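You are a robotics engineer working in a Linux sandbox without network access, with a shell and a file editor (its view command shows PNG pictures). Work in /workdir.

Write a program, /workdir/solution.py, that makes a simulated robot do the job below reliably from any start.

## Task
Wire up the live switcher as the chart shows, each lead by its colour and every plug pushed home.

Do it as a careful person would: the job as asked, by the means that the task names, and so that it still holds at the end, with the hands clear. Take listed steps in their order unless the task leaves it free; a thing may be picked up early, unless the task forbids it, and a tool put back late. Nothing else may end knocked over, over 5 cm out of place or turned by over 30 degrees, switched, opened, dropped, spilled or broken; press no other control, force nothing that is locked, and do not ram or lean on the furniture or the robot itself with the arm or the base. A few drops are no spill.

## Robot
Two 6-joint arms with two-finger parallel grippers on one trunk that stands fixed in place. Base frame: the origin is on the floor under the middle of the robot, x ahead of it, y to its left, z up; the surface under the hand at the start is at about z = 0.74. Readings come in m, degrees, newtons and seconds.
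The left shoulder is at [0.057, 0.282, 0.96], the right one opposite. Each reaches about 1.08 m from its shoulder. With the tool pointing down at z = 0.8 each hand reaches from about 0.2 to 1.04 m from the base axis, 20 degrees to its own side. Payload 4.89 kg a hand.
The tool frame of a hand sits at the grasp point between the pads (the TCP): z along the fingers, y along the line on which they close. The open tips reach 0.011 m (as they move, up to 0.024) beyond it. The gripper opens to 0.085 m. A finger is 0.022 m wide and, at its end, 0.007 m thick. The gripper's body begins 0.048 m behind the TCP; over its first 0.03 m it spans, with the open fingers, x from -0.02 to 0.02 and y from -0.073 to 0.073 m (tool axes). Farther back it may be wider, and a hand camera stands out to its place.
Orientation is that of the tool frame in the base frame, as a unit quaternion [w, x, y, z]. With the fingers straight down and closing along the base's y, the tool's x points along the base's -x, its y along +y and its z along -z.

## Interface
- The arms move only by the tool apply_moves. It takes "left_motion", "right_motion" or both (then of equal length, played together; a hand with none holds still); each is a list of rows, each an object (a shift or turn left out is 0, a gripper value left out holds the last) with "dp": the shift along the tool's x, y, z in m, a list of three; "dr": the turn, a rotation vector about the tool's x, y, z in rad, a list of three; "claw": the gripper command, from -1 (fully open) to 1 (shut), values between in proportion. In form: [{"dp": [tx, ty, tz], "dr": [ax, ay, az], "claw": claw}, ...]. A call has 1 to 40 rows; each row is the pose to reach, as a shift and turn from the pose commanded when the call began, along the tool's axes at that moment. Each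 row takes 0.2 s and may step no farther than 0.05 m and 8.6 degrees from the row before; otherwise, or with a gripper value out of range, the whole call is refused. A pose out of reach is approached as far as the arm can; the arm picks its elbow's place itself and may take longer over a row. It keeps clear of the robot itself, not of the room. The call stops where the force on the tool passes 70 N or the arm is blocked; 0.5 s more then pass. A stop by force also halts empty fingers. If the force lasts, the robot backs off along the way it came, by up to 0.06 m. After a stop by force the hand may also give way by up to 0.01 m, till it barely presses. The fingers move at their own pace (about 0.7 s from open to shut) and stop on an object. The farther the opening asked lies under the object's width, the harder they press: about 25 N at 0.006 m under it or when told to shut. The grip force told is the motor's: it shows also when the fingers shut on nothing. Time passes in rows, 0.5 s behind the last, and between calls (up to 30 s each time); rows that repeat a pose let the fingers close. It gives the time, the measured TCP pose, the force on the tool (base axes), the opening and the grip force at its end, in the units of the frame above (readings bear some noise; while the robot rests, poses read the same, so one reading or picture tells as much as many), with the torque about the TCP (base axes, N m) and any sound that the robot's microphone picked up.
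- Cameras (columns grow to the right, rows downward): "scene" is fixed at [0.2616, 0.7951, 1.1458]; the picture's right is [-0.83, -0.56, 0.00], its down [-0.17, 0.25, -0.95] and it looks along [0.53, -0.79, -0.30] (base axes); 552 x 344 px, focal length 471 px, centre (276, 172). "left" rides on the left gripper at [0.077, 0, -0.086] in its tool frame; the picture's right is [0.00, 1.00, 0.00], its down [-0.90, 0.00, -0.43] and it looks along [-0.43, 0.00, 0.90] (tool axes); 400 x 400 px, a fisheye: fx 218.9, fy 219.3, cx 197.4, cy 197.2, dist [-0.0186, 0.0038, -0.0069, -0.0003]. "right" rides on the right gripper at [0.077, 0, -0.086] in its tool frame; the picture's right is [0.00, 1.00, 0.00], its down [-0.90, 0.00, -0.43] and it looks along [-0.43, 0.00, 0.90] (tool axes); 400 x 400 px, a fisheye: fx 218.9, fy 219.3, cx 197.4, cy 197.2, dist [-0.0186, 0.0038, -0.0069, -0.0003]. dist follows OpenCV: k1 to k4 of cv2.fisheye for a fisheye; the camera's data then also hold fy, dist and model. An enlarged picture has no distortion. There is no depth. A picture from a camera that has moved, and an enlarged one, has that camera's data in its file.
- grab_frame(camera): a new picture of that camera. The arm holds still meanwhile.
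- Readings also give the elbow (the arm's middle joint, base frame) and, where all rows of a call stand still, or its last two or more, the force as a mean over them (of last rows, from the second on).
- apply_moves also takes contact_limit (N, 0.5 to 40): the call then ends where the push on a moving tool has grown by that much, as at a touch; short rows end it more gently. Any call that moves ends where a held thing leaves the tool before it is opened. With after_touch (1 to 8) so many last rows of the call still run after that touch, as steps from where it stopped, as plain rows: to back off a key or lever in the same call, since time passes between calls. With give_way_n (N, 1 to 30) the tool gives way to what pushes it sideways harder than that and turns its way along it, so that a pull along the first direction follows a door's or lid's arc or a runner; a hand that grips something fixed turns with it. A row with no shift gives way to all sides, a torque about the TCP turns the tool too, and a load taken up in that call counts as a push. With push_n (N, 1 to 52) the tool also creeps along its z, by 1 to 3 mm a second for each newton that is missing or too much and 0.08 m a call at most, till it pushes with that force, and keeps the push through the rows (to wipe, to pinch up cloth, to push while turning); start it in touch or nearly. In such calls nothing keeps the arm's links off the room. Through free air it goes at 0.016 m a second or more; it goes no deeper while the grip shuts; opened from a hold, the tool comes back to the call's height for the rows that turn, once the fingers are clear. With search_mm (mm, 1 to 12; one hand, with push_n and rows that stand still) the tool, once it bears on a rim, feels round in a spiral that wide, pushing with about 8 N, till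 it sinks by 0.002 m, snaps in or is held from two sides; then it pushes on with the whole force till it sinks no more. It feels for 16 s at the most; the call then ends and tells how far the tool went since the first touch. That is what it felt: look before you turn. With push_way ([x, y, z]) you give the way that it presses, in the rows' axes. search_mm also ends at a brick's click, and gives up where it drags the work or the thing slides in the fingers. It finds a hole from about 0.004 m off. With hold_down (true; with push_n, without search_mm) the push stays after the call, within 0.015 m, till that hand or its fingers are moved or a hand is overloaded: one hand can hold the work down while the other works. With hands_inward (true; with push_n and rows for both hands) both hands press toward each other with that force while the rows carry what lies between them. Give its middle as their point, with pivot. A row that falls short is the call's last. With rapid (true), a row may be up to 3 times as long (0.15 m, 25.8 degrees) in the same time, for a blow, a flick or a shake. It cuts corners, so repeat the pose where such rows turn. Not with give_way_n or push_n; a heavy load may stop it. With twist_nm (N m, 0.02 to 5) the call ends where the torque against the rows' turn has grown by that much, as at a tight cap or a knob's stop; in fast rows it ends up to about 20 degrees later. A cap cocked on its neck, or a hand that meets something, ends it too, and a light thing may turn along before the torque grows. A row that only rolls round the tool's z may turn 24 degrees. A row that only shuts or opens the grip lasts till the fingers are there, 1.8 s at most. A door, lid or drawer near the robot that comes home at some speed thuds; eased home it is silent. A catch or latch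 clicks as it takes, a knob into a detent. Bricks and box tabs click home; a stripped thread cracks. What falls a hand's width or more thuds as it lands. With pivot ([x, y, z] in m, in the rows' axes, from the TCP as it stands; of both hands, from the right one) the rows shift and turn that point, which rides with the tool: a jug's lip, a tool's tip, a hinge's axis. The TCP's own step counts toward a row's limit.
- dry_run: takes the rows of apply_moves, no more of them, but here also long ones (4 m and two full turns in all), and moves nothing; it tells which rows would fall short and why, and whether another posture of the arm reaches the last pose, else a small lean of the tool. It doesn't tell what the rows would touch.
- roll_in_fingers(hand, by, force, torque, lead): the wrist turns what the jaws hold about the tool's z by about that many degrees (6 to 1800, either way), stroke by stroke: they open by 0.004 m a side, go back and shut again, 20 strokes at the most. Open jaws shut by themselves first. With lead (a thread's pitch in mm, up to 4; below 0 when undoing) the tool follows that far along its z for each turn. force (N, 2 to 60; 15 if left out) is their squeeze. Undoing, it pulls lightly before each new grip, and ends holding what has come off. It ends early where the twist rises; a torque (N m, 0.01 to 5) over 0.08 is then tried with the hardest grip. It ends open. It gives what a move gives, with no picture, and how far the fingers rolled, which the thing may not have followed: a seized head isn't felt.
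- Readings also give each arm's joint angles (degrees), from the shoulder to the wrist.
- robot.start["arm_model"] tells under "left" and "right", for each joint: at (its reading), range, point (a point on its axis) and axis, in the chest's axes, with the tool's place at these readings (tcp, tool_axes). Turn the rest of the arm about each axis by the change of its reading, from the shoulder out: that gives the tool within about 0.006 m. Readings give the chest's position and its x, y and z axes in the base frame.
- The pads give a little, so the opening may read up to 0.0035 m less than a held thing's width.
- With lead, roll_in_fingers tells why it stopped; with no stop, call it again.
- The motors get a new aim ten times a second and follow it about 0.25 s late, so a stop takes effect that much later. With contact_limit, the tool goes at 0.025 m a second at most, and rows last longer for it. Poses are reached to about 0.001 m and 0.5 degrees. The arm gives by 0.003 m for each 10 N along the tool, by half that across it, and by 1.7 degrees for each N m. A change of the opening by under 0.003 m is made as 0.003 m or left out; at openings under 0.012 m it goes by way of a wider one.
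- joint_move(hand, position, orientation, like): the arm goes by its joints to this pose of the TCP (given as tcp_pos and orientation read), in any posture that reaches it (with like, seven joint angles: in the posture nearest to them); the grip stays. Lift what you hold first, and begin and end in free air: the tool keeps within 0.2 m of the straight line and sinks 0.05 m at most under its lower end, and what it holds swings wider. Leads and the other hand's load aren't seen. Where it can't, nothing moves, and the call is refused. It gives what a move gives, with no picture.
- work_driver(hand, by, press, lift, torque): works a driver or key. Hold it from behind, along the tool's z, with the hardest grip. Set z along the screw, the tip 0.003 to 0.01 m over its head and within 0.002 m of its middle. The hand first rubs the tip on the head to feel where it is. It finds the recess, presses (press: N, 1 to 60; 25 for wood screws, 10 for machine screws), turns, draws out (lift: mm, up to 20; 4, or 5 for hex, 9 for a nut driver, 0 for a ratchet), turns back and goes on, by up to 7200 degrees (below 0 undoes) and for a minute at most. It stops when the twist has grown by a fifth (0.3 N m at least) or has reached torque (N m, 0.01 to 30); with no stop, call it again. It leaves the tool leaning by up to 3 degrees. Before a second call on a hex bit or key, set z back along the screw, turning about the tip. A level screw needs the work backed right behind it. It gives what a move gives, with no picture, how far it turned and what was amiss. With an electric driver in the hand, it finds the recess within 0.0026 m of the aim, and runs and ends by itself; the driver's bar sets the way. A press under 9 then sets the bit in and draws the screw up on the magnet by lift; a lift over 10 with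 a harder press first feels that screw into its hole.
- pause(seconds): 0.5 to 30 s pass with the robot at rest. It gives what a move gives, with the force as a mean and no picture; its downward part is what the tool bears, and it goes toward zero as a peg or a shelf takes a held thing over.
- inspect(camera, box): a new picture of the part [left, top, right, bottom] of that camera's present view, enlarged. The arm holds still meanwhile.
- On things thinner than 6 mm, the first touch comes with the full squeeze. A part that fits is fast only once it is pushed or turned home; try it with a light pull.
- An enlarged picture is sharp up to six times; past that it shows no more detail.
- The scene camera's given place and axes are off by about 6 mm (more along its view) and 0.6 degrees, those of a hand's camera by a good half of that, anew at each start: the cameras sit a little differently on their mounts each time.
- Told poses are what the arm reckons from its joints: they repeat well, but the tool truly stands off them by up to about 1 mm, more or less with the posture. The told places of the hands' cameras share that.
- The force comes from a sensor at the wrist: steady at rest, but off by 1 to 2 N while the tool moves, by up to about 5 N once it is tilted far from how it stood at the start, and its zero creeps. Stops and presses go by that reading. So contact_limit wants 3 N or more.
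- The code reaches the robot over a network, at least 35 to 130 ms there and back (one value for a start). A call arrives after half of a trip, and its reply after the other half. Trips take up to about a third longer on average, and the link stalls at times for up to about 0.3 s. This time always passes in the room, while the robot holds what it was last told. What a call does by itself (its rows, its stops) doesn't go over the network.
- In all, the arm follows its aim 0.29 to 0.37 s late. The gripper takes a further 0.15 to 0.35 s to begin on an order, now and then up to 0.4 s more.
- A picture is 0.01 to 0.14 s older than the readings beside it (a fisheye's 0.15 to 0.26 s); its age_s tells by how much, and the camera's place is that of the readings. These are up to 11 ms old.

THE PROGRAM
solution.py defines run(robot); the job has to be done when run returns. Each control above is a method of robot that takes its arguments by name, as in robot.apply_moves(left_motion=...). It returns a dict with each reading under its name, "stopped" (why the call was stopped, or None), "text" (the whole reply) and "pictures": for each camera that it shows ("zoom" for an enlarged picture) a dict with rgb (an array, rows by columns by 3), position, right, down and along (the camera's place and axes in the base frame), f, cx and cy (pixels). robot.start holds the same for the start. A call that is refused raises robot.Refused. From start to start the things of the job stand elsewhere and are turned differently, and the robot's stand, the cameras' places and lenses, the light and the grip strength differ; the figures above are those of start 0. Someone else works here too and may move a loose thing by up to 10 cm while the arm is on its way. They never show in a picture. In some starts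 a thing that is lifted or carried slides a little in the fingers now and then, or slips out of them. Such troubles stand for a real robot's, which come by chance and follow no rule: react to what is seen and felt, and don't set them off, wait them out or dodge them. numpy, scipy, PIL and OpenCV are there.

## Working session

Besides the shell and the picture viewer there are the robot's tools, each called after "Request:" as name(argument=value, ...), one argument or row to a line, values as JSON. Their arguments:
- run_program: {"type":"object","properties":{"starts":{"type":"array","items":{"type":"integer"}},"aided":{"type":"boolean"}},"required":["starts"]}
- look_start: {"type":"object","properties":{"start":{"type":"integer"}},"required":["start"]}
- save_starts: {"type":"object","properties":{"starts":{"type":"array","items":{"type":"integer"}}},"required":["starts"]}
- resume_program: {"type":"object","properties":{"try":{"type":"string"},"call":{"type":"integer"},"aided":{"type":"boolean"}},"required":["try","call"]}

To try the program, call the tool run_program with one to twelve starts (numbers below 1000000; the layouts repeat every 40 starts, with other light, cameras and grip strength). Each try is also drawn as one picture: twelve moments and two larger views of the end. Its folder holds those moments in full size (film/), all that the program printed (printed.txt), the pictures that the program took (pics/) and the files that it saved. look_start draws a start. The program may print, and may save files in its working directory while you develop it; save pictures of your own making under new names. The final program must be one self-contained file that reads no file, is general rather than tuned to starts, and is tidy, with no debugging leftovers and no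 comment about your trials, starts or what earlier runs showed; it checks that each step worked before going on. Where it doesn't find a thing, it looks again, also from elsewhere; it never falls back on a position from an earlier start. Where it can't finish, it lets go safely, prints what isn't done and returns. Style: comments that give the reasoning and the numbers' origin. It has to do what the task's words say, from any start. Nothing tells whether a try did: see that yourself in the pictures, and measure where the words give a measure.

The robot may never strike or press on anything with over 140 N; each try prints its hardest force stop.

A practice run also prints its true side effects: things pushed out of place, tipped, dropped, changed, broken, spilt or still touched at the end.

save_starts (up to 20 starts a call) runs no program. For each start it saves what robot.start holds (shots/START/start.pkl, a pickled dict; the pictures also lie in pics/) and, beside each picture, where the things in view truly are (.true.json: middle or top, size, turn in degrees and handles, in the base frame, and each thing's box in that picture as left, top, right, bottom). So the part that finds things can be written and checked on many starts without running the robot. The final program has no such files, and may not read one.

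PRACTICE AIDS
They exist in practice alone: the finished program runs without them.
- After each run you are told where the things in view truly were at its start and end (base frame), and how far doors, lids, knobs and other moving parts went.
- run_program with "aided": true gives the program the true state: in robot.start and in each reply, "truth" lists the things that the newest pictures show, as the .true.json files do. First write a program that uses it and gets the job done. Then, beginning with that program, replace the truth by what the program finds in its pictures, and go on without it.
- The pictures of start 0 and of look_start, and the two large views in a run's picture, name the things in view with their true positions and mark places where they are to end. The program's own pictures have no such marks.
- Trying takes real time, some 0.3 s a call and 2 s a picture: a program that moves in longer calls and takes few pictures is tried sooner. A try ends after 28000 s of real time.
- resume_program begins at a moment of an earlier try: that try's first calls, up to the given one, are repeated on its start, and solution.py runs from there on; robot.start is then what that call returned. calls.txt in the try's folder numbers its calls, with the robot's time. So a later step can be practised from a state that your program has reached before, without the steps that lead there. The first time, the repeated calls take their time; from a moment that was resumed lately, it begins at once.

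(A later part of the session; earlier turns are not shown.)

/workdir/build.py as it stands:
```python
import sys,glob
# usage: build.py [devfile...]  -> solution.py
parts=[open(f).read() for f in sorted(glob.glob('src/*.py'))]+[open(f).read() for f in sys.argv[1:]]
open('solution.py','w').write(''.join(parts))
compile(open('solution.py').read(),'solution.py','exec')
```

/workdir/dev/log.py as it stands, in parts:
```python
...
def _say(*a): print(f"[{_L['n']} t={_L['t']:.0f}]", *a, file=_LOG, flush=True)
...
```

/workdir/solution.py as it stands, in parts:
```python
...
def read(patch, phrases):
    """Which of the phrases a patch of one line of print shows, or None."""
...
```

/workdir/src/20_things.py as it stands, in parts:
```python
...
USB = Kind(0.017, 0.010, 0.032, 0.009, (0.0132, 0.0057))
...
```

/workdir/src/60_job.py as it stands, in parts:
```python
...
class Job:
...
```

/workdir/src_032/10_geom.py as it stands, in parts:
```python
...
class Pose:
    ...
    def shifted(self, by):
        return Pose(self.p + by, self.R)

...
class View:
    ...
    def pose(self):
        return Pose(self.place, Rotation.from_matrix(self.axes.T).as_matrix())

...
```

View /workdir/v/a.png

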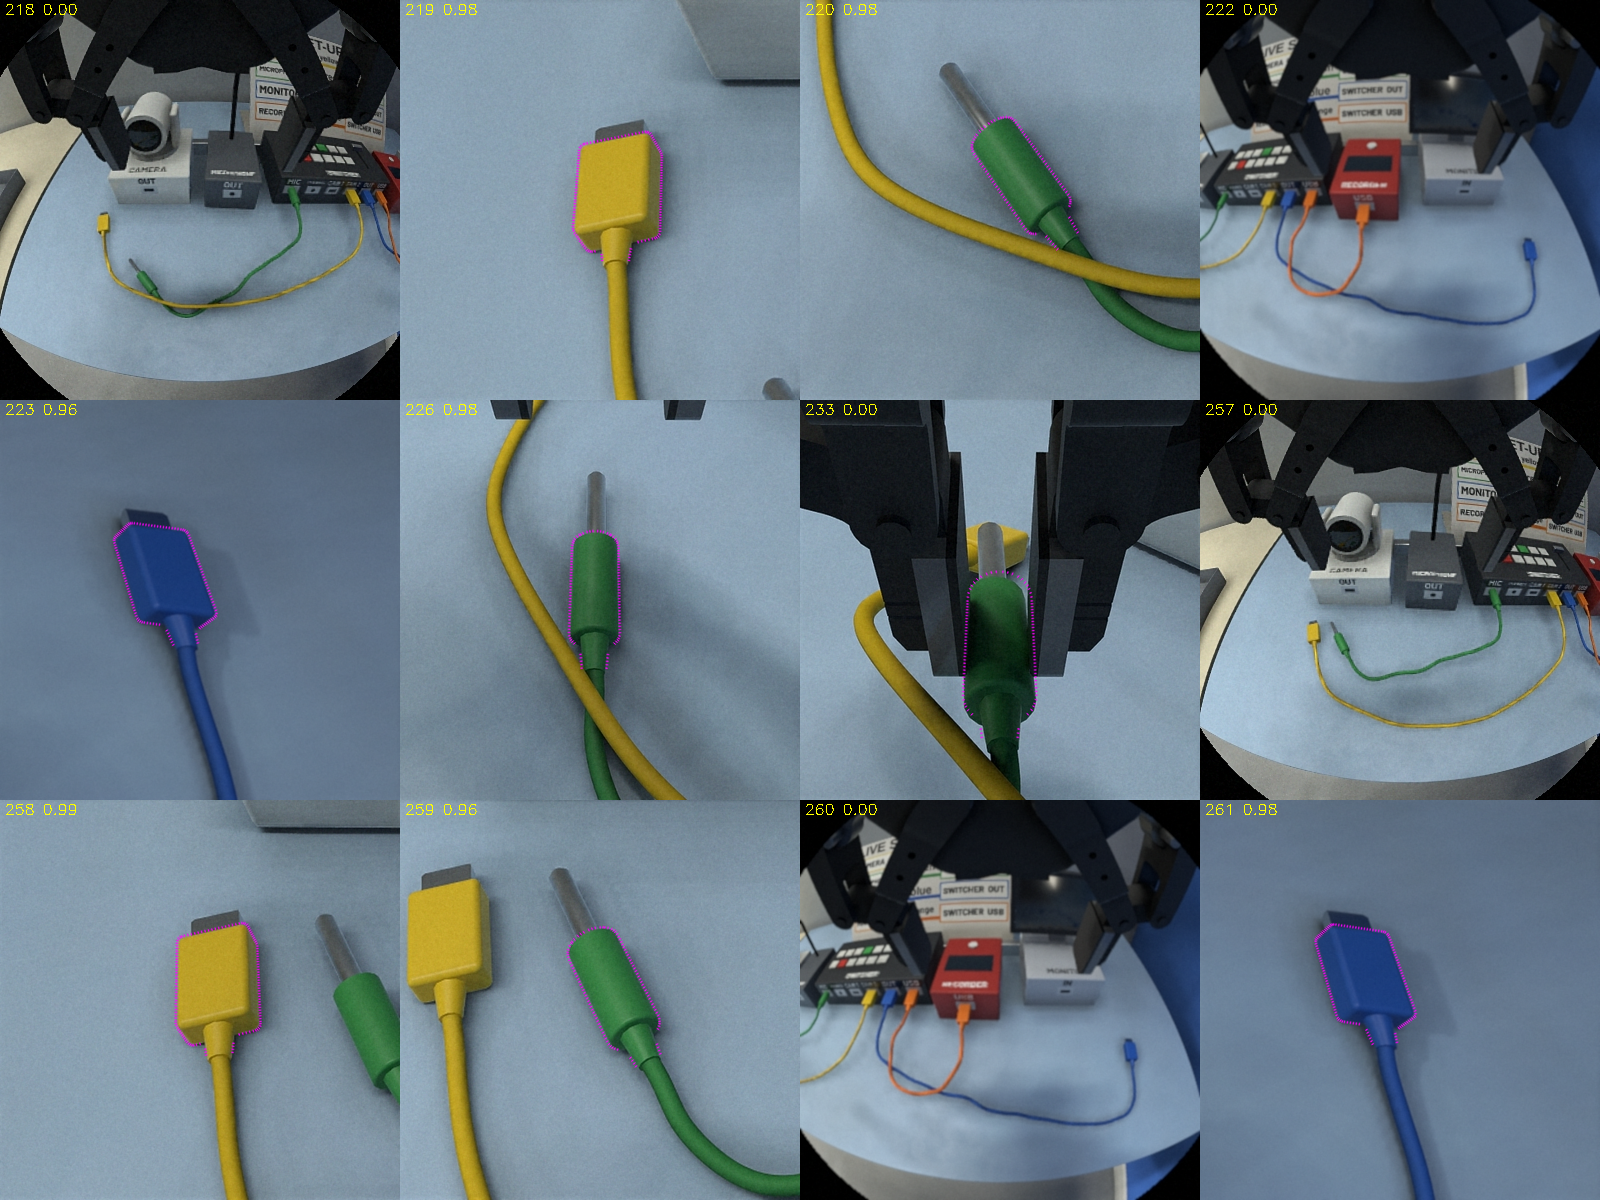

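```bash
cd /workdir && cat > dev/moved.py <<'E'


# ---- development only: the stored places are wrong, as if someone had moved the things since
_MOVE = {"MONITOR IN": [0.08, 0.0, 0], "CAMERA OUT": [0.04, -0.07, 0], "RECORDER USB": [0.05, 0.01, 0], "MICROPHONE OUT": [-0.03, 0.015, 0]}
_PMOVE = {"SWITCHER USB": [0.03, 0.07, 0], "SWITCHER MIC": [-0.02, 0.02, 0], "SWITCHER OUT": [-0.05, -0.06, 0]}
_choose0 = Job.choose
def _choose(self, pairs):
    colour, socket, plug = _choose0(self, pairs)
    if socket.name in _MOVE:
        socket.pose = socket.pose.shifted(np.array(_MOVE.pop(socket.name))); _say('MOVED', socket.name)
    if plug and socket.name in _PMOVE:
        plug.p = plug.p + _PMOVE.pop(socket.name); _say('MOVED plug', socket.name)
    return colour, socket, plug
Job.choose = _choose
E
python3 build.py dev/log.py dev/moved.py
```

```text
(no output)
```

Request:
run_program(
  starts=[2,4,5,6],
  aided=true,
)

```text
start 2: the program ran to its end; ended at 943 s after 610 calls; force stops 0; side effects: none; picture: runs/041_start2/film.png
truly, at the start (base frame, m): yellow lead middle [0.67, 0.136, 0.743]; yellow plug middle [0.804, 0.308, 0.746], turned -101.0 degrees; yellow plug middle [0.729, -0.074, 0.746], turned -101.0 degrees; green lead middle [0.743, 0.149, 0.743]; green plug middle [0.835, 0.241, 0.747], turned -99.0 degrees; green plug middle [0.803, 0.033, 0.747], turned -99.0 degrees; blue lead middle [0.669, -0.328, 0.743]; blue plug middle [0.778, -0.14, 0.746], turned -94.0 degrees; blue plug middle [0.755, -0.529, 0.746], turned -93.0 degrees; orange lead middle [0.703, -0.336, 0.743]; orange plug middle [0.772, -0.233, 0.745], turned -92.0 degrees; orange plug middle [0.766, -0.443, 0.745], turned -92.0 degrees; recorder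 middle [0.953, -0.317, 0.775], turned -91.0 degrees
truly, at the end (base frame, m): yellow lead middle [0.773, 0.035, 0.757]; yellow plug middle [0.884, 0.213, 0.78], turned -90.0 degrees; yellow plug middle [0.884, -0.142, 0.78], turned -90.0 degrees; green lead middle [0.788, 0.016, 0.769]; green plug middle [0.876, 0.069, 0.78], turned -87.0 degrees; green plug middle [0.895, -0.016, 0.78], turned -89.0 degrees; blue lead middle [0.757, -0.325, 0.758]; blue plug middle [0.884, -0.184, 0.78], turned -90.0 degrees; blue plug middle [0.884, -0.47, 0.78], turned -90.0 degrees; orange lead middle [0.798, -0.269, 0.768]; orange plug middle [0.884, -0.225, 0.78], turned -91.0 degrees; orange plug middle [0.884, -0.319, 0.78], turned -87.0 degrees; desk microphone middle [0.951, 0.073, 0.872], turned -87.0 degrees; remote camera middle [0.97, 0.214, 0.817], turned -90.0 degrees; recorder middle [0.97, -0.318, 0.775], turned -90.0 degrees; monitor middle [0.97, -0.47, 0.842], turned -90.0 degrees
once more, as the green plug isn't where it was
once more, as the blue plug isn't where it was
once more, as the socket MICROPHONE OUT isn't where it was
once more, as the right hand was stopped in row 24 (right hand): the force on the to
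once more, as the right hand was stopped in row 19 (right hand): the force on the to
once more, as the left hand was stopped in row 24 (left hand): the force on the tool
done: every plug is home

start 4: the program ran to its end; ended at 972 s after 583 calls; force stops 0; side effects: none; picture: runs/041_start4/film.png
truly, at the start (base frame, m): yellow lead middle [0.684, 0.317, 0.743]; yellow plug middle [0.814, 0.493, 0.746], turned -99.0 degrees; yellow plug middle [0.755, 0.108, 0.746], turned -100.0 degrees; green lead middle [0.683, 0.282, 0.743]; green plug middle [0.772, 0.378, 0.747], turned -97.0 degrees; green plug middle [0.746, 0.169, 0.747], turned -96.0 degrees; blue lead middle [0.632, -0.149, 0.743]; blue plug middle [0.75, 0.034, 0.746], turned -96.0 degrees; blue plug middle [0.708, -0.354, 0.746], turned -96.0 degrees; orange lead middle [0.713, -0.111, 0.743]; orange plug middle [0.803, -0.026, 0.745], turned -104.0 degrees; orange plug middle [0.751, -0.229, 0.745], turned -104.0 degrees; desk microphone middle [0.913, 0.234, 0.872], turned -91.0 degrees; remote camera middle [0.92, 0.365, 0.817], turned -90.0 degrees
truly, at the end (base frame, m): yellow lead middle [0.724, 0.186, 0.757]; yellow plug middle [0.835, 0.365, 0.78], turned -90.0 degrees; yellow plug middle [0.834, 0.009, 0.78], turned -90.0 degrees; green lead middle [0.748, 0.184, 0.769]; green plug middle [0.845, 0.235, 0.78], turned -91.0 degrees; green plug middle [0.845, 0.135, 0.78], turned -90.0 degrees; blue lead middle [0.707, -0.175, 0.757]; blue plug middle [0.834, -0.033, 0.78], turned -90.0 degrees; blue plug middle [0.834, -0.32, 0.78], turned -90.0 degrees; orange lead middle [0.749, -0.121, 0.767]; orange plug middle [0.834, -0.075, 0.78], turned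 -91.0 degrees; orange plug middle [0.834, -0.175, 0.78], turned -89.0 degrees; desk microphone middle [0.92, 0.234, 0.872], turned -91.0 degrees; remote camera middle [0.921, 0.365, 0.817], turned -90.0 degrees; recorder middle [0.92, -0.175, 0.775], turned -90.0 degrees; monitor middle [0.92, -0.32, 0.842], turned -90.0 degrees
once more, as the green plug isn't where it was
once more, as the blue plug isn't where it was
once more, as the right hand was stopped in row 22 (right hand): the force on the to
once more, as the socket MICROPHONE OUT isn't where it was
once more, as the right hand was stopped in row 17 (right hand): the force on the to
once more, as the left hand was stopped in row 23 (left hand): the force on the tool
done: every plug is home

start 5: the program ran to its end; ended at 998 s after 606 calls; force stops 0; side effects: none; picture: runs/041_start5/film.png
truly, at the start (base frame, m): yellow lead middle [0.681, 0.229, 0.743]; yellow plug middle [0.809, 0.4, 0.746], turned -101.0 degrees; yellow plug middle [0.761, 0.024, 0.746], turned -101.0 degrees; green lead middle [0.703, 0.26, 0.743]; green plug middle [0.799, 0.35, 0.747], turned -99.0 degrees; green plug middle [0.758, 0.143, 0.747], turned -100.0 degrees; blue lead middle [0.663, -0.241, 0.743]; blue plug middle [0.79, -0.062, 0.746], turned -100.0 degrees; blue plug middle [0.723, -0.447, 0.746], turned -98.0 degrees; orange lead middle [0.685, -0.242, 0.745]; orange plug middle [0.71, -0.121, 0.746], turned -71.0 degrees; orange plug middle [0.783, -0.322, 0.745], turned -74.0 degrees; monitor middle [0.919, -0.37, 0.842], turned -90.0 degrees; desk microphone middle [0.888, 0.173, 0.872], turned -88.0 degrees; remote camera middle [0.919, 0.307, 0.817], turned -88.0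 degrees; recorder middle [0.913, -0.222, 0.775], turned -89.0 degrees
truly, at the end (base frame, m): yellow lead middle [0.719, 0.13, 0.758]; yellow plug middle [0.833, 0.305, 0.78], turned -88.0 degrees; yellow plug middle [0.834, -0.041, 0.78], turned -90.0 degrees; green lead middle [0.738, 0.118, 0.767]; green plug middle [0.824, 0.17, 0.78], turned -89.0 degrees; green plug middle [0.845, 0.085, 0.78], turned -90.0 degrees; blue lead middle [0.707, -0.225, 0.758]; blue plug middle [0.834, -0.083, 0.78], turned -90.0 degrees; blue plug middle [0.834, -0.371, 0.78], turned -90.0 degrees; orange lead middle [0.748, -0.17, 0.768]; orange plug middle [0.834, -0.125, 0.78], turned -91.0 degrees; orange plug middle [0.834, -0.223, 0.78], turned -89.0 degrees; desk microphone middle [0.899, 0.172, 0.872], turned -88.0 degrees; remote camera middle [0.919, 0.307, 0.817], turned -88.0 degrees; recorder middle [0.92, -0.222, 0.775], turned -89.0 degrees; monitor middle [0.92, -0.37, 0.842], turned -90.0 degrees
once more, as the green plug isn't where it was
once more, as the orange plug isn't where it was
once more, as the blue plug isn't where it was
once more, as the socket MICROPHONE OUT isn't where it was
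once more, as the right hand was stopped in row 25 (right hand): the force on the to
once more, as the right hand was stopped in row 19 (right hand): the force on the to
once more, as the left hand was stopped in row 27 (left hand): the force on the tool
done: every plug is home

start 6: the program ran to its end; ended at 975 s after 613 calls; force stops 0; side effects: none; picture: runs/041_start6/film.png
truly, at the start (base frame, m): yellow lead middle [0.623, 0.283, 0.743]; yellow plug middle [0.674, 0.496, 0.746], turned -77.0 degrees; yellow plug middle [0.764, 0.116, 0.746], turned -77.0 degrees; green lead middle [0.657, 0.307, 0.743]; green plug middle [0.722, 0.419, 0.747], turned -84.0 degrees; green plug middle [0.743, 0.21, 0.747], turned -84.0 degrees; blue lead middle [0.65, -0.185, 0.743]; blue plug middle [0.69, 0.029, 0.746], turned -74.0 degrees; blue plug middle [0.798, -0.346, 0.746], turned -74.0 degrees; orange lead middle [0.715, -0.039, 0.743]; orange plug middle [0.774, 0.074, 0.745], turned -89.0 degrees; orange plug middle [0.777, -0.136, 0.745], turned -89.0 degrees; remote camera middle [0.92, 0.415, 0.817], turned -90.0 degrees; desk microphone middle [0.92, 0.28, 0.872], turned -90.0 degrees; switcher middle [0.92, 0.08, 0.78], turned -90.0 degrees
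truly, at the end (base frame, m): yellow lead middle [0.724, 0.236, 0.757]; yellow plug middle [0.835, 0.415, 0.78], turned -90.0 degrees; yellow plug middle [0.834, 0.058, 0.78], turned -90.0 degrees; green lead middle [0.747, 0.231, 0.771]; green plug middle [0.845, 0.28, 0.78], turned -90.0 degrees; green plug middle [0.845, 0.184, 0.78], turned -90.0 degrees; blue lead middle [0.707, -0.125, 0.758]; blue plug middle [0.834, 0.016, 0.78], turned -90.0 degrees; blue plug middle [0.834, -0.27, 0.78], turned -90.0 degrees; orange lead middle [0.752, -0.09, 0.766]; orange plug middle [0.834, -0.025, 0.78], turned -91.0 degrees; orange plug middle [0.834, -0.125, 0.78], turned -89.0 degrees; desk microphone middle [0.921, 0.28, 0.872], turned -90.0 degrees; remote camera middle [0.921, 0.415, 0.817], turned -90.0 degrees; recorder middle [0.92, -0.125, 0.775], turned -90.0 degrees; monitor middle [0.92, -0.27, 0.842], turned -90.0 degrees
once more, as the green plug isn't where it was
once more, as the orange plug isn't where it was
once more, as the blue plug isn't where it was
once more, as the right hand was stopped in row 19 (right hand): the force on the to
once more, as the socket MICROPHONE OUT isn't where it was
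once more, as the right hand was stopped in row 17 (right hand): the force on the to
once more, as the left hand was stopped in row 25 (left hand): the force on the tool
done: every plug is home
```

```bash
cd /workdir && python3 build.py && cp -r src src_042 && cp solution.py solution_042.py && wc -l solution.py && awk 'length>120' solution.py | wc -l; python3 -m pyflakes solution.py 2>&1 | head; grep -nEi 'debug|truth|start [0-9]|trial|earlier run|open\(|pickle|TODO' solution.py; ls runs | sed 's/.*start//' | sort -n | uniq | tr '\n' ' '; python3 - <<'E'
import ast,re
s=open('solution.py').read()
t=ast.parse(s)
names=set()
for n in ast.walk(t):
    if isinstance(n,(ast.FunctionDef,ast.ClassDef)): names.add(n.name)
    if isinstance(n,ast.Name) and isinstance(n.ctx,ast.Store): names.add(n.id)
    if isinstance(n,ast.Attribute) and isinstance(n.ctx,ast.Store): names.add(n.attr)
    if isinstance(n,ast.arg): names.add(n.arg)
print('\nused once:',[n for n in names if len(re.findall(r'\b'+n+r'\b',s))<2])
E
```

```text
1360 solution.py
0
python3.13: No module named pyflakes
0 1 2 3 4 5 6 7 8 9 10 11 12 13 14 15 16 17 18 19 20 21 22 23 24 25 26 27 28 29 30 31 32 33 34 35 36 37 38 39 40 41 42 43 44 45 46 47 48 49 50 51 52 53 54 55 56 57 59 60 61 65 66 67 68 69 70 71 72 73 74 76 79 116 1005 2008 3018 4021 5025 6016 7019 8003 9013 10010 11028 12001 12003 12005 12007 12011 12013 12015 12017 12019 12021 12022 12023 12029 
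used once: ['run', '__mul__', '__call__']
```

Request:
run_program(
  starts=[20000,20007,20009,20011,20012,20017,20018,20019,20020,20022,20023,20024],
)

```text
start 20000: the program ran to its end; ended at 581 s after 331 calls; force stops 0; side effects: none; picture: runs/042_start20000/film.png
truly, at the start (base frame, m): yellow lead middle [0.72, 0.262, 0.743]; yellow plug middle [0.843, 0.443, 0.746], turned -97.0 degrees; yellow plug middle [0.792, 0.056, 0.746], turned -97.0 degrees; green lead middle [0.66, 0.249, 0.744]; green plug middle [0.749, 0.338, 0.747], turned -101.0 degrees; green plug middle [0.723, 0.132, 0.747], turned -101.0 degrees; blue lead middle [0.65, -0.238, 0.743]; blue plug middle [0.694, -0.024, 0.746], turned -74.0 degrees; blue plug middle [0.799, -0.399, 0.746], turned -75.0 degrees; orange lead middle [0.679, -0.197, 0.743]; orange plug middle [0.772, -0.116, 0.745], turned -108.0 degrees; orange plug middle [0.712, -0.318, 0.745], turned -108.0 degrees
truly, at the end (base frame, m): yellow lead middle [0.724, 0.137, 0.757]; yellow plug middle [0.835, 0.314, 0.78], turned -90.0 degrees; yellow plug middle [0.834, -0.041, 0.78], turned -90.0 degrees; green lead middle [0.741, 0.115, 0.767]; green plug middle [0.83, 0.167, 0.78], turned -86.0 degrees; green plug middle [0.845, 0.084, 0.78], turned -89.0 degrees; blue lead middle [0.707, -0.225, 0.758]; blue plug middle [0.834, -0.083, 0.78], turned -90.0 degrees; blue plug middle [0.834, -0.371, 0.78], turned -90.0 degrees; orange lead middle [0.746, -0.167, 0.767]; orange plug middle [0.834, -0.125, 0.78], turned -91.0 degrees; orange plug middle [0.83, -0.22, 0.78], turned -92.0 degrees; desk microphone middle [0.905, 0.172, 0.872], turned -86.0 degrees; recorder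 middle [0.916, -0.223, 0.775], turned -92.0 degrees; remote camera middle [0.921, 0.315, 0.817], turned -90.0 degrees; monitor middle [0.92, -0.37, 0.842], turned -90.0 degrees
chart: CAMERA OUT - yellow - SWITCHER CAM 2
chart: RECORDER USB - orange - SWITCHER USB
chart: MICROPHONE OUT - green - SWITCHER MIC
chart: MONITOR IN - blue - SWITCHER OUT
done: every plug is home

start 20007: the program ran to its end; ended at 552 s after 338 calls; force stops 0; side effects: none; picture: runs/042_start20007/film.png
truly, at the start (base frame, m): yellow lead middle [0.615, 0.136, 0.743]; yellow plug middle [0.72, 0.328, 0.746], turned -92.0 degrees; yellow plug middle [0.707, -0.062, 0.746], turned -92.0 degrees; green lead middle [0.673, 0.113, 0.743]; green plug middle [0.709, 0.238, 0.747], turned -70.0 degrees; green plug middle [0.781, 0.04, 0.747], turned -70.0 degrees; blue lead middle [0.681, -0.276, 0.744]; blue plug middle [0.789, -0.086, 0.746], turned -92.0 degrees; blue plug middle [0.768, -0.475, 0.746], turned -93.0 degrees; orange lead middle [0.677, -0.325, 0.744]; orange plug middle [0.692, -0.201, 0.746], turned -64.0 degrees; orange plug middle [0.782, -0.395, 0.745], turned -68.0 degrees; recorder middle [0.919, -0.275, 0.775], turned -90.0 degrees; monitor middle [0.919, -0.42, 0.842], turned -90.0 degrees
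truly, at the end (base frame, m): yellow lead middle [0.723, 0.087, 0.757]; yellow plug middle [0.835, 0.264, 0.78], turned -90.0 degrees; yellow plug middle [0.834, -0.091, 0.78], turned -90.0 degrees; green lead middle [0.747, 0.083, 0.772]; green plug middle [0.843, 0.136, 0.78], turned -89.0 degrees; green plug middle [0.845, 0.034, 0.78], turned -89.0 degrees; blue lead middle [0.719, -0.293, 0.757]; blue plug middle [0.834, -0.133, 0.78], turned -91.0 degrees; blue plug middle [0.834, -0.421, 0.78], turned -90.0 degrees; orange lead middle [0.749, -0.226, 0.763]; orange plug middle [0.834, -0.175, 0.78], turned -91.0 degrees; orange plug middle [0.834, -0.275, 0.78], turned -90.0 degrees; desk microphone middle [0.92, 0.137, 0.872], turned -89.0 degrees; remote camera middle [0.921, 0.265, 0.817], turned -90.0 degrees; recorder middle [0.92, -0.275, 0.775], turned -90.0 degrees; monitor middle [0.92, -0.42, 0.842], turned -90.0 degrees
chart: CAMERA OUT - yellow - SWITCHER CAM 2
chart: RECORDER USB - orange - SWITCHER USB
chart: MICROPHONE OUT - green - SWITCHER MIC
chart: MONITOR IN - blue - SWITCHER OUT
done: every plug is home

start 20009: the program ran to its end; ended at 541 s after 326 calls; force stops 0; side effects: none; picture: runs/042_start20009/film.png
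truly, at the start (base frame, m): yellow lead middle [0.674, 0.207, 0.743]; yellow plug middle [0.768, 0.404, 0.746], turned -89.0 degrees; yellow plug middle [0.777, 0.014, 0.746], turned -89.0 degrees; green lead middle [0.68, 0.196, 0.743]; green plug middle [0.753, 0.303, 0.747], turned -88.0 degrees; green plug middle [0.76, 0.093, 0.747], turned -88.0 degrees; blue lead middle [0.683, -0.217, 0.743]; blue plug middle [0.794, -0.03, 0.746], turned -94.0 degrees; blue plug middle [0.767, -0.419, 0.746], turned -94.0 degrees; orange lead middle [0.697, -0.242, 0.743]; orange plug middle [0.774, -0.144, 0.745], turned -96.0 degrees; orange plug middle [0.752, -0.353, 0.745], turned -96.0 degrees; remote camera middle [0.92, 0.315, 0.817], turned -90.0 degrees; desk microphone middle [0.92, 0.18, 0.872], turned -90.0 degrees
truly, at the end (base frame, m): yellow lead middle [0.723, 0.136, 0.757]; yellow plug middle [0.834, 0.315, 0.78], turned -90.0 degrees; yellow plug middle [0.834, -0.041, 0.779], turned -90.0 degrees; green lead middle [0.747, 0.131, 0.771]; green plug middle [0.845, 0.18, 0.78], turned -90.0 degrees; green plug middle [0.845, 0.085, 0.78], turned -90.0 degrees; blue lead middle [0.707, -0.224, 0.758]; blue plug middle [0.834, -0.083, 0.78], turned -90.0 degrees; blue plug middle [0.834, -0.37, 0.78], turned -90.0 degrees; orange lead middle [0.749, -0.173, 0.767]; orange plug middle [0.834, -0.125, 0.78], turned -91.0 degrees; orange plug middle [0.835, -0.225, 0.78], turned -90.0 degrees; desk microphone middle [0.92, 0.18, 0.872], turned -90.0 degrees; remote camera middle [0.92, 0.315, 0.817], turned -90.0 degrees; recorder middle [0.92, -0.225, 0.775], turned -90.0 degrees; monitor middle [0.92, -0.37, 0.842], turned -90.0 degrees
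chart: CAMERA OUT - yellow - SWITCHER CAM 2
chart: RECORDER USB - orange - SWITCHER USB
chart: MICROPHONE OUT - green - SWITCHER MIC
chart: MONITOR IN - blue - SWITCHER OUT
done: every plug is home

start 20011: the program ran to its end; ended at 587 s after 328 calls; force stops 0; side effects: none; picture: runs/042_start20011/film.png
truly, at the start (base frame, m): yellow lead middle [0.691, 0.074, 0.743]; yellow plug middle [0.774, 0.276, 0.746], turned -86.0 degrees; yellow plug middle [0.804, -0.113, 0.746], turned -86.0 degrees; green lead middle [0.719, 0.114, 0.743]; green plug middle [0.785, 0.226, 0.747], turned -84.0 degrees; green plug middle [0.806, 0.017, 0.747], turned -84.0 degrees; blue lead middle [0.687, -0.37, 0.743]; blue plug middle [0.773, -0.17, 0.746], turned -87.0 degrees; blue plug middle [0.797, -0.559, 0.746], turned -87.0 degrees; orange lead middle [0.734, -0.296, 0.743]; orange plug middle [0.836, -0.226, 0.745], turned -114.0 degrees; orange plug middle [0.752, -0.419, 0.745], turned -114.0 degrees; remote camera middle [0.97, 0.215, 0.817], turned -90.0 degrees; desk microphone middle [0.97, 0.08, 0.872], turned -90.0 degrees; recorder middle [0.969, -0.325, 0.775], turned -90.0 degrees
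truly, at the end (base frame, m): yellow lead middle [0.774, 0.037, 0.758]; yellow plug middle [0.884, 0.214, 0.78], turned -90.0 degrees; yellow plug middle [0.884, -0.141, 0.78], turned -90.0 degrees; green lead middle [0.798, 0.03, 0.768]; green plug middle [0.895, 0.079, 0.78], turned -90.0 degrees; green plug middle [0.895, -0.016, 0.78], turned -90.0 degrees; blue lead middle [0.757, -0.325, 0.758]; blue plug middle [0.884, -0.183, 0.78], turned -90.0 degrees; blue plug middle [0.884, -0.471, 0.78], turned -90.0 degrees; orange lead middle [0.798, -0.273, 0.768]; orange plug middle [0.884, -0.225, 0.78], turned -91.0 degrees; orange plug middle [0.884, -0.326, 0.78], turned -89.0 degrees; desk microphone middle [0.97, 0.079, 0.872], turned -90.0 degrees; remote camera middle [0.971, 0.215, 0.817], turned -90.0 degrees; recorder middle [0.97, -0.325, 0.775], turned -90.0 degrees; monitor middle [0.97, -0.47, 0.842], turned -90.0 degrees
chart: CAMERA OUT - yellow - SWITCHER CAM 2
chart: RECORDER USB - orange - SWITCHER USB
chart: MICROPHONE OUT - green - SWITCHER MIC
chart: MONITOR IN - blue - SWITCHER OUT
done: every plug is home

start 20012: the program ran to its end; ended at 591 s after 347 calls; force stops 0; side effects: none; picture: runs/042_start20012/film.png
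truly, at the start (base frame, m): yellow lead middle [0.631, 0.126, 0.743]; yellow plug middle [0.7, 0.333, 0.746], turned -82.0 degrees; yellow plug middle [0.756, -0.053, 0.746], turned -82.0 degrees; green lead middle [0.692, 0.094, 0.743]; green plug middle [0.752, 0.21, 0.747], turned -81.0 degrees; green plug middle [0.784, 0.002, 0.747], turned -81.0 degrees; blue lead middle [0.691, -0.309, 0.743]; blue plug middle [0.801, -0.121, 0.746], turned -94.0 degrees; blue plug middle [0.776, -0.51, 0.746], turned -94.0 degrees; orange lead middle [0.709, -0.314, 0.743]; orange plug middle [0.762, -0.202, 0.745], turned -83.0 degrees; orange plug middle [0.787, -0.41, 0.745], turned -83.0 degrees; recorder middle [0.894, -0.268, 0.775], turned -88.0 degrees; monitor middle [0.92, -0.42, 0.842], turned -90.0 degrees; desk microphone middle [0.907, 0.124, 0.872], turned -89.0 degrees
truly, at the end (base frame, m): yellow lead middle [0.723, 0.087, 0.758]; yellow plug middle [0.834, 0.265, 0.78], turned -90.0 degrees; yellow plug middle [0.834, -0.091, 0.78], turned -90.0 degrees; green lead middle [0.745, 0.076, 0.769]; green plug middle [0.841, 0.124, 0.78], turned -89.0 degrees; green plug middle [0.845, 0.035, 0.78], turned -90.0 degrees; blue lead middle [0.707, -0.274, 0.758]; blue plug middle [0.834, -0.133, 0.78], turned -90.0 degrees; blue plug middle [0.834, -0.42, 0.78], turned -90.0 degrees; orange lead middle [0.738, -0.217, 0.768]; orange plug middle [0.834, -0.174, 0.78], turned -91.0 degrees; orange plug middle [0.812, -0.272, 0.78], turned -87.0 degrees; recorder middle [0.898, -0.268, 0.775], turned -88.0 degrees; desk microphone middle [0.916, 0.125, 0.872], turned -89.0 degrees; remote camera middle [0.92, 0.265, 0.817], turned -90.0 degrees; monitor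 middle [0.92, -0.42, 0.842], turned -90.0 degrees
chart: CAMERA OUT - yellow - SWITCHER CAM 2
chart: RECORDER USB - orange - SWITCHER USB
chart: MICROPHONE OUT - green - SWITCHER MIC
chart: MONITOR IN - blue - SWITCHER OUT
done: every plug is home

start 20017: the program ran to its end; ended at 586 s after 329 calls; force stops 0; side effects: none; picture: runs/042_start20017/film.png
truly, at the start (base frame, m): yellow lead middle [0.61, 0.188, 0.743]; yellow plug middle [0.729, 0.371, 0.746], turned -96.0 degrees; yellow plug middle [0.687, -0.017, 0.746], turned -96.0 degrees; green lead middle [0.694, 0.136, 0.743]; green plug middle [0.763, 0.246, 0.747], turned -86.0 degrees; green plug middle [0.778, 0.037, 0.747], turned -86.0 degrees; blue lead middle [0.663, -0.294, 0.743]; blue plug middle [0.729, -0.085, 0.746], turned -81.0 degrees; blue plug middle [0.793, -0.47, 0.746], turned -81.0 degrees; orange lead middle [0.69, -0.251, 0.743]; orange plug middle [0.785, -0.173, 0.745], turned -109.0 degrees; orange plug middle [0.719, -0.373, 0.745], turned -110.0 degrees; monitor middle [0.906, -0.374, 0.842], turned -90.0 degrees; recorder middle [0.919, -0.225, 0.775], turned -90.0 degrees
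truly, at the end (base frame, m): yellow lead middle [0.723, 0.138, 0.757]; yellow plug middle [0.831, 0.319, 0.78], turned -89.0 degrees; yellow plug middle [0.834, -0.041, 0.78], turned -90.0 degrees; green lead middle [0.745, 0.122, 0.772]; green plug middle [0.841, 0.175, 0.78], turned -84.0 degrees; green plug middle [0.845, 0.085, 0.78], turned -90.0 degrees; blue lead middle [0.702, -0.223, 0.758]; blue plug middle [0.834, -0.083, 0.78], turned -90.0 degrees; blue plug middle [0.822, -0.372, 0.78], turned -91.0 degrees; orange lead middle [0.748, -0.173, 0.768]; orange plug middle [0.834, -0.125, 0.78], turned -91.0 degrees; orange plug middle [0.834, -0.226, 0.78], turned -89.0 degrees; desk microphone middle [0.916, 0.183, 0.872], turned -83.0 degrees; monitor middle [0.908, -0.374, 0.842], turned -91.0 degrees; remote camera middle [0.917, 0.321, 0.817], turned -89.0 degrees; recorder middle [0.92, -0.225, 0.775], turned -90.0 degrees
chart: CAMERA OUT - yellow - SWITCHER CAM 2
chart: RECORDER USB - orange - SWITCHER USB
chart: MICROPHONE OUT - green - SWITCHER MIC
chart: MONITOR IN - blue - SWITCHER OUT
done: every plug is home

start 20018: the program ran to its end; ended at 666 s after 401 calls; force stops 0; side effects: none; picture: runs/042_start20018/film.png
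truly, at the start (base frame, m): yellow lead middle [0.625, 0.194, 0.743]; yellow plug middle [0.686, 0.404, 0.746], turned -79.0 degrees; yellow plug middle [0.758, 0.021, 0.746], turned -79.0 degrees; green lead middle [0.675, 0.219, 0.743]; green plug middle [0.756, 0.321, 0.747], turned -92.0 degrees; green plug middle [0.748, 0.111, 0.747], turned -92.0 degrees; blue lead middle [0.616, -0.229, 0.743]; blue plug middle [0.76, -0.064, 0.746], turned -104.0 degrees; blue plug middle [0.663, -0.442, 0.746], turned -104.0 degrees; orange lead middle [0.686, -0.244, 0.743]; orange plug middle [0.75, -0.137, 0.745], turned -89.0 degrees; orange plug middle [0.755, -0.347, 0.745], turned -89.0 degrees; recorder middle [0.919, -0.225, 0.775], turned -90.0 degrees; monitor middle [0.919, -0.37, 0.842], turned -90.0 degrees
truly, at the end (base frame, m): yellow lead middle [0.721, 0.134, 0.756]; yellow plug middle [0.833, 0.307, 0.779], turned -92.0 degrees; yellow plug middle [0.834, -0.042, 0.78], turned -90.0 degrees; green lead middle [0.747, 0.131, 0.771]; green plug middle [0.845, 0.18, 0.78], turned -90.0 degrees; green plug middle [0.845, 0.084, 0.78], turned -90.0 degrees; blue lead middle [0.707, -0.225, 0.758]; blue plug middle [0.834, -0.083, 0.78], turned -90.0 degrees; blue plug middle [0.834, -0.37, 0.78], turned -90.0 degrees; orange lead middle [0.749, -0.173, 0.767]; orange plug middle [0.834, -0.125, 0.78], turned -91.0 degrees; orange plug middle [0.834, -0.225, 0.78], turned -90.0 degrees; remote camera middle [0.919, 0.305, 0.817], turned -92.0 degrees; desk microphone middle [0.921, 0.18, 0.872], turned -90.0 degrees; recorder middle [0.92, -0.225, 0.775], turned -90.0 degrees; monitor middle [0.92, -0.37, 0.842], turned -90.0 degrees
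chart: CAMERA OUT - yellow - SWITCHER CAM 2
chart: RECORDER USB - orange - SWITCHER USB
chart: MICROPHONE OUT - green - SWITCHER MIC
chart: MONITOR IN - blue - SWITCHER OUT
once more, as the right hand was stopped in row 5 (right hand): the held thing left the tool
done: every plug is home

start 20019: the program ran to its end; ended at 608 s after 338 calls; force stops 0; side effects: none; picture: runs/042_start20019/film.png
truly, at the start (base frame, m): yellow lead middle [0.588, 0.135, 0.724]; yellow plug middle [0.686, 0.326, 0.748], turned -87.0 degrees; yellow plug middle [0.684, -0.06, 0.748], turned -95.0 degrees; green lead middle [0.716, 0.142, 0.743]; green plug middle [0.788, 0.25, 0.747], turned -88.0 degrees; green plug middle [0.797, 0.04, 0.747], turned -88.0 degrees; blue lead middle [0.69, -0.352, 0.744]; blue plug middle [0.783, -0.156, 0.746], turned -91.0 degrees; blue plug middle [0.784, -0.546, 0.746], turned -90.0 degrees; orange lead middle [0.69, -0.31, 0.744]; orange plug middle [0.742, -0.205, 0.746], turned -89.0 degrees; orange plug middle [0.771, -0.404, 0.745], turned -83.0 degrees; remote camera middle [0.92, 0.265, 0.817], turned -90.0 degrees; recorder middle [0.907, -0.268, 0.775], turned -91.0 degrees; desk microphone middle [0.885, 0.133, 0.872], turned -84.0 degrees; monitor middle [0.919, -0.42, 0.842], turned -90.0 degrees
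truly, at the end (base frame, m): yellow lead middle [0.723, 0.087, 0.758]; yellow plug middle [0.834, 0.265, 0.78], turned -90.0 degrees; yellow plug middle [0.834, -0.091, 0.78], turned -90.0 degrees; green lead middle [0.737, 0.067, 0.769]; green plug middle [0.823, 0.125, 0.78], turned -84.0 degrees; green plug middle [0.845, 0.034, 0.78], turned -90.0 degrees; blue lead middle [0.714, -0.296, 0.756]; blue plug middle [0.834, -0.133, 0.78], turned -90.0 degrees; blue plug middle [0.834, -0.42, 0.78], turned -90.0 degrees; orange lead middle [0.749, -0.22, 0.763]; orange plug middle [0.834, -0.175, 0.78], turned -91.0 degrees; orange plug middle [0.834, -0.269, 0.78], turned -90.0 degrees; desk microphone middle [0.898, 0.133, 0.872], turned -84.0 degrees; remote camera middle [0.921, 0.265, 0.817], turned -90.0 degrees; recorder middle [0.92, -0.269, 0.775], turned -90.0 degrees; monitor middle [0.92, -0.42, 0.842], turned -90.0 degrees
chart: CAMERA OUT - yellow - SWITCHER CAM 2
chart: RECORDER USB - orange - SWITCHER USB
chart: MICROPHONE OUT - green - SWITCHER MIC
chart: MONITOR IN - blue - SWITCHER OUT
done: every plug is home

start 20020: the program ran to its end; ended at 569 s after 332 calls; force stops 0; side effects: none; picture: runs/042_start20020/film.png
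truly, at the start (base frame, m): yellow lead middle [0.706, 0.177, 0.743]; yellow plug middle [0.85, 0.342, 0.746], turned -103.0 degrees; yellow plug middle [0.76, -0.037, 0.746], turned -104.0 degrees; green lead middle [0.707, 0.149, 0.743]; green plug middle [0.796, 0.243, 0.747], turned -98.0 degrees; green plug middle [0.767, 0.035, 0.747], turned -97.0 degrees; blue lead middle [0.664, -0.283, 0.743]; blue plug middle [0.747, -0.081, 0.746], turned -86.0 degrees; blue plug middle [0.776, -0.47, 0.746], turned -86.0 degrees; orange lead middle [0.743, -0.26, 0.743]; orange plug middle [0.844, -0.187, 0.745], turned -112.0 degrees; orange plug middle [0.765, -0.382, 0.745], turned -112.0 degrees; monitor middle [0.969, -0.42, 0.842], turned -90.0 degrees; recorder middle [0.969, -0.275, 0.775], turned -90.0 degrees; remote camera middle [0.97, 0.265, 0.817], turned -90.0 degrees; desk microphone middle [0.966, 0.127, 0.872], turned -85.0 degrees
truly, at the end (base frame, m): yellow lead middle [0.77, 0.09, 0.757]; yellow plug middle [0.885, 0.265, 0.78], turned -90.0 degrees; yellow plug middle [0.882, -0.086, 0.78], turned -91.0 degrees; green lead middle [0.795, 0.076, 0.77]; green plug middle [0.892, 0.122, 0.78], turned -86.0 degrees; green plug middle [0.895, 0.04, 0.78], turned -90.0 degrees; blue lead middle [0.757, -0.272, 0.758]; blue plug middle [0.881, -0.128, 0.78], turned -91.0 degrees; blue plug middle [0.884, -0.421, 0.78], turned -90.0 degrees; orange lead middle [0.797, -0.221, 0.768]; orange plug middle [0.88, -0.169, 0.78], turned -92.0 degrees; orange plug middle [0.884, -0.276, 0.78], turned -89.0 degrees; desk microphone middle [0.967, 0.128, 0.872], turned -86.0 degrees; remote camera middle [0.971, 0.265, 0.817], turned -90.0 degrees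; recorder middle [0.97, -0.275, 0.775], turned -90.0 degrees; monitor middle [0.97, -0.42, 0.842], turned -90.0 degrees
chart: CAMERA OUT - yellow - SWITCHER CAM 2
chart: RECORDER USB - orange - SWITCHER USB
chart: MICROPHONE OUT - green - SWITCHER MIC
chart: MONITOR IN - blue - SWITCHER OUT
done: every plug is home

start 20022: the program ran to its end; ended at 603 s after 338 calls; force stops 0; side effects: none; picture: runs/042_start20022/film.png
truly, at the start (base frame, m): yellow lead middle [0.638, 0.174, 0.743]; yellow plug middle [0.712, 0.38, 0.746], turned -83.0 degrees; yellow plug middle [0.761, -0.007, 0.746], turned -83.0 degrees; green lead middle [0.682, 0.215, 0.743]; green plug middle [0.789, 0.288, 0.747], turned -109.0 degrees; green plug middle [0.719, 0.09, 0.747], turned -109.0 degrees; blue lead middle [0.62, -0.248, 0.743]; blue plug middle [0.674, -0.037, 0.746], turned -78.0 degrees; blue plug middle [0.757, -0.418, 0.746], turned -78.0 degrees; orange lead middle [0.727, -0.171, 0.743]; orange plug middle [0.793, -0.066, 0.745], turned -90.0 degrees; orange plug middle [0.792, -0.276, 0.745], turned -90.0 degrees; remote camera middle [0.92, 0.315, 0.817], turned -90.0 degrees; desk microphone middle [0.916, 0.175, 0.872], turned -85.0 degrees
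truly, at the end (base frame, m): yellow lead middle [0.724, 0.135, 0.757]; yellow plug middle [0.835, 0.314, 0.78], turned -90.0 degrees; yellow plug middle [0.834, -0.043, 0.78], turned -90.0 degrees; green lead middle [0.745, 0.119, 0.773]; green plug middle [0.842, 0.168, 0.78], turned -85.0 degrees; green plug middle [0.845, 0.082, 0.78], turned -90.0 degrees; blue lead middle [0.707, -0.226, 0.758]; blue plug middle [0.834, -0.085, 0.78], turned -90.0 degrees; blue plug middle [0.834, -0.37, 0.78], turned -90.0 degrees; orange lead middle [0.748, -0.174, 0.768]; orange plug middle [0.834, -0.127, 0.78], turned -91.0 degrees; orange plug middle [0.834, -0.225, 0.78], turned -90.0 degrees; desk microphone middle [0.917, 0.174, 0.872], turned -85.0 degrees; remote camera middle [0.921, 0.315, 0.817], turned -90.0 degrees; recorder middle [0.92, -0.225, 0.775], turned -90.0 degrees; monitor middle [0.92, -0.37, 0.842], turned -90.0 degrees
chart: CAMERA OUT - yellow - SWITCHER CAM 2
chart: RECORDER USB - orange - SWITCHER USB
chart: MICROPHONE OUT - green - SWITCHER MIC
chart: MONITOR IN - blue - SWITCHER OUT
done: every plug is home

start 20023: the program ran to its end; ended at 576 s after 333 calls; force stops 0; side effects: none; picture: runs/042_start20023/film.png
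truly, at the start (base frame, m): yellow lead middle [0.654, 0.135, 0.743]; yellow plug middle [0.694, 0.35, 0.746], turned -74.0 degrees; yellow plug middle [0.803, -0.025, 0.746], turned -74.0 degrees; green lead middle [0.692, 0.14, 0.743]; green plug middle [0.781, 0.235, 0.747], turned -97.0 degrees; green plug middle [0.754, 0.026, 0.747], turned -97.0 degrees; blue lead middle [0.624, -0.308, 0.743]; blue plug middle [0.708, -0.107, 0.746], turned -86.0 degrees; blue plug middle [0.736, -0.496, 0.746], turned -86.0 degrees; orange lead middle [0.694, -0.306, 0.743]; orange plug middle [0.747, -0.193, 0.745], turned -83.0 degrees; orange plug middle [0.773, -0.402, 0.745], turned -83.0 degrees; desk microphone middle [0.902, 0.123, 0.872], turned -88.0 degrees; remote camera middle [0.916, 0.27, 0.817], turned -90.0 degrees; switcher middle [0.919, -0.07, 0.78], turned -90.0 degrees
truly, at the end (base frame, m): yellow lead middle [0.724, 0.09, 0.757]; yellow plug middle [0.832, 0.271, 0.78], turned -90.0 degrees; yellow plug middle [0.834, -0.091, 0.78], turned -90.0 degrees; green lead middle [0.741, 0.07, 0.773]; green plug middle [0.833, 0.12, 0.78], turned -88.0 degrees; green plug middle [0.845, 0.035, 0.78], turned -90.0 degrees; blue lead middle [0.701, -0.273, 0.758]; blue plug middle [0.834, -0.133, 0.78], turned -90.0 degrees; blue plug middle [0.821, -0.423, 0.78], turned -92.0 degrees; orange lead middle [0.748, -0.223, 0.768]; orange plug middle [0.834, -0.175, 0.78], turned -91.0 degrees; orange plug middle [0.834, -0.275, 0.78], turned -90.0 degrees; desk microphone middle [0.909, 0.123, 0.872], turned -88.0 degrees; monitor middle [0.907, -0.426, 0.842], turned -92.0 degrees; remote camera middle [0.918, 0.271, 0.817], turned -90.0 degrees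; recorder middle [0.92, -0.275, 0.775], turned -90.0 degrees
chart: CAMERA OUT - yellow - SWITCHER CAM 2
chart: RECORDER USB - orange - SWITCHER USB
chart: MICROPHONE OUT - green - SWITCHER MIC
chart: MONITOR IN - blue - SWITCHER OUT
done: every plug is home

start 20024: the program ran to its end; ended at 578 s after 334 calls; force stops 0; side effects: none; picture: runs/042_start20024/film.png
truly, at the start (base frame, m): yellow lead middle [0.692, 0.133, 0.743]; yellow plug middle [0.767, 0.338, 0.746], turned -83.0 degrees; yellow plug middle [0.812, -0.049, 0.746], turned -83.0 degrees; green lead middle [0.741, 0.149, 0.743]; green plug middle [0.843, 0.229, 0.747], turned -105.0 degrees; green plug middle [0.787, 0.027, 0.747], turned -105.0 degrees; blue lead middle [0.722, -0.325, 0.743]; blue plug middle [0.834, -0.139, 0.746], turned -95.0 degrees; blue plug middle [0.804, -0.527, 0.746], turned -94.0 degrees; orange lead middle [0.769, -0.315, 0.743]; orange plug middle [0.817, -0.2, 0.745], turned -81.0 degrees; orange plug middle [0.852, -0.407, 0.745], turned -81.0 degrees; recorder middle [0.969, -0.275, 0.775], turned -90.0 degrees; monitor middle [0.969, -0.42, 0.842], turned -90.0 degrees; switcher middle [0.969, -0.07, 0.78], turned -90.0 degrees
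truly, at the end (base frame, m): yellow lead middle [0.773, 0.086, 0.758]; yellow plug middle [0.884, 0.265, 0.78], turned -90.0 degrees; yellow plug middle [0.884, -0.091, 0.78], turned -90.0 degrees; green lead middle [0.797, 0.081, 0.771]; green plug middle [0.895, 0.13, 0.78], turned -90.0 degrees; green plug middle [0.895, 0.034, 0.78], turned -89.0 degrees; blue lead middle [0.757, -0.275, 0.758]; blue plug middle [0.884, -0.133, 0.78], turned -90.0 degrees; blue plug middle [0.884, -0.421, 0.78], turned -90.0 degrees; orange lead middle [0.798, -0.223, 0.769]; orange plug middle [0.884, -0.175, 0.78], turned -91.0 degrees; orange plug middle [0.884, -0.275, 0.78], turned -90.0 degrees; desk microphone middle [0.971, 0.13, 0.872], turned -90.0 degrees; remote camera middle [0.971, 0.265, 0.817], turned -90.0 degrees; recorder middle [0.97, -0.275, 0.775], turned -90.0 degrees; monitor middle [0.97, -0.42, 0.842], turned -90.0 degrees
chart: CAMERA OUT - yellow - SWITCHER CAM 2
chart: RECORDER USB - orange - SWITCHER USB
chart: MICROPHONE OUT - green - SWITCHER MIC
chart: MONITOR IN - blue - SWITCHER OUT
done: every plug is home
```

```bash
cd /workdir && ls runs/042_start20018 | head; grep -n -i 'left the' runs/042_start20018/calls.txt | head -3; head -5 runs/042_start20018/calls.txt | cut -c1-250; ls runs/042_start20018/pics | wc -l
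```

```text
calls.txt
film
film.png
pics
printed.txt
solution.py
1 2.9 s apply_moves
2 3.0 s inspect
3 5.8 s apply_moves
4 5.9 s inspect
5 9.4 s apply_moves
372
```

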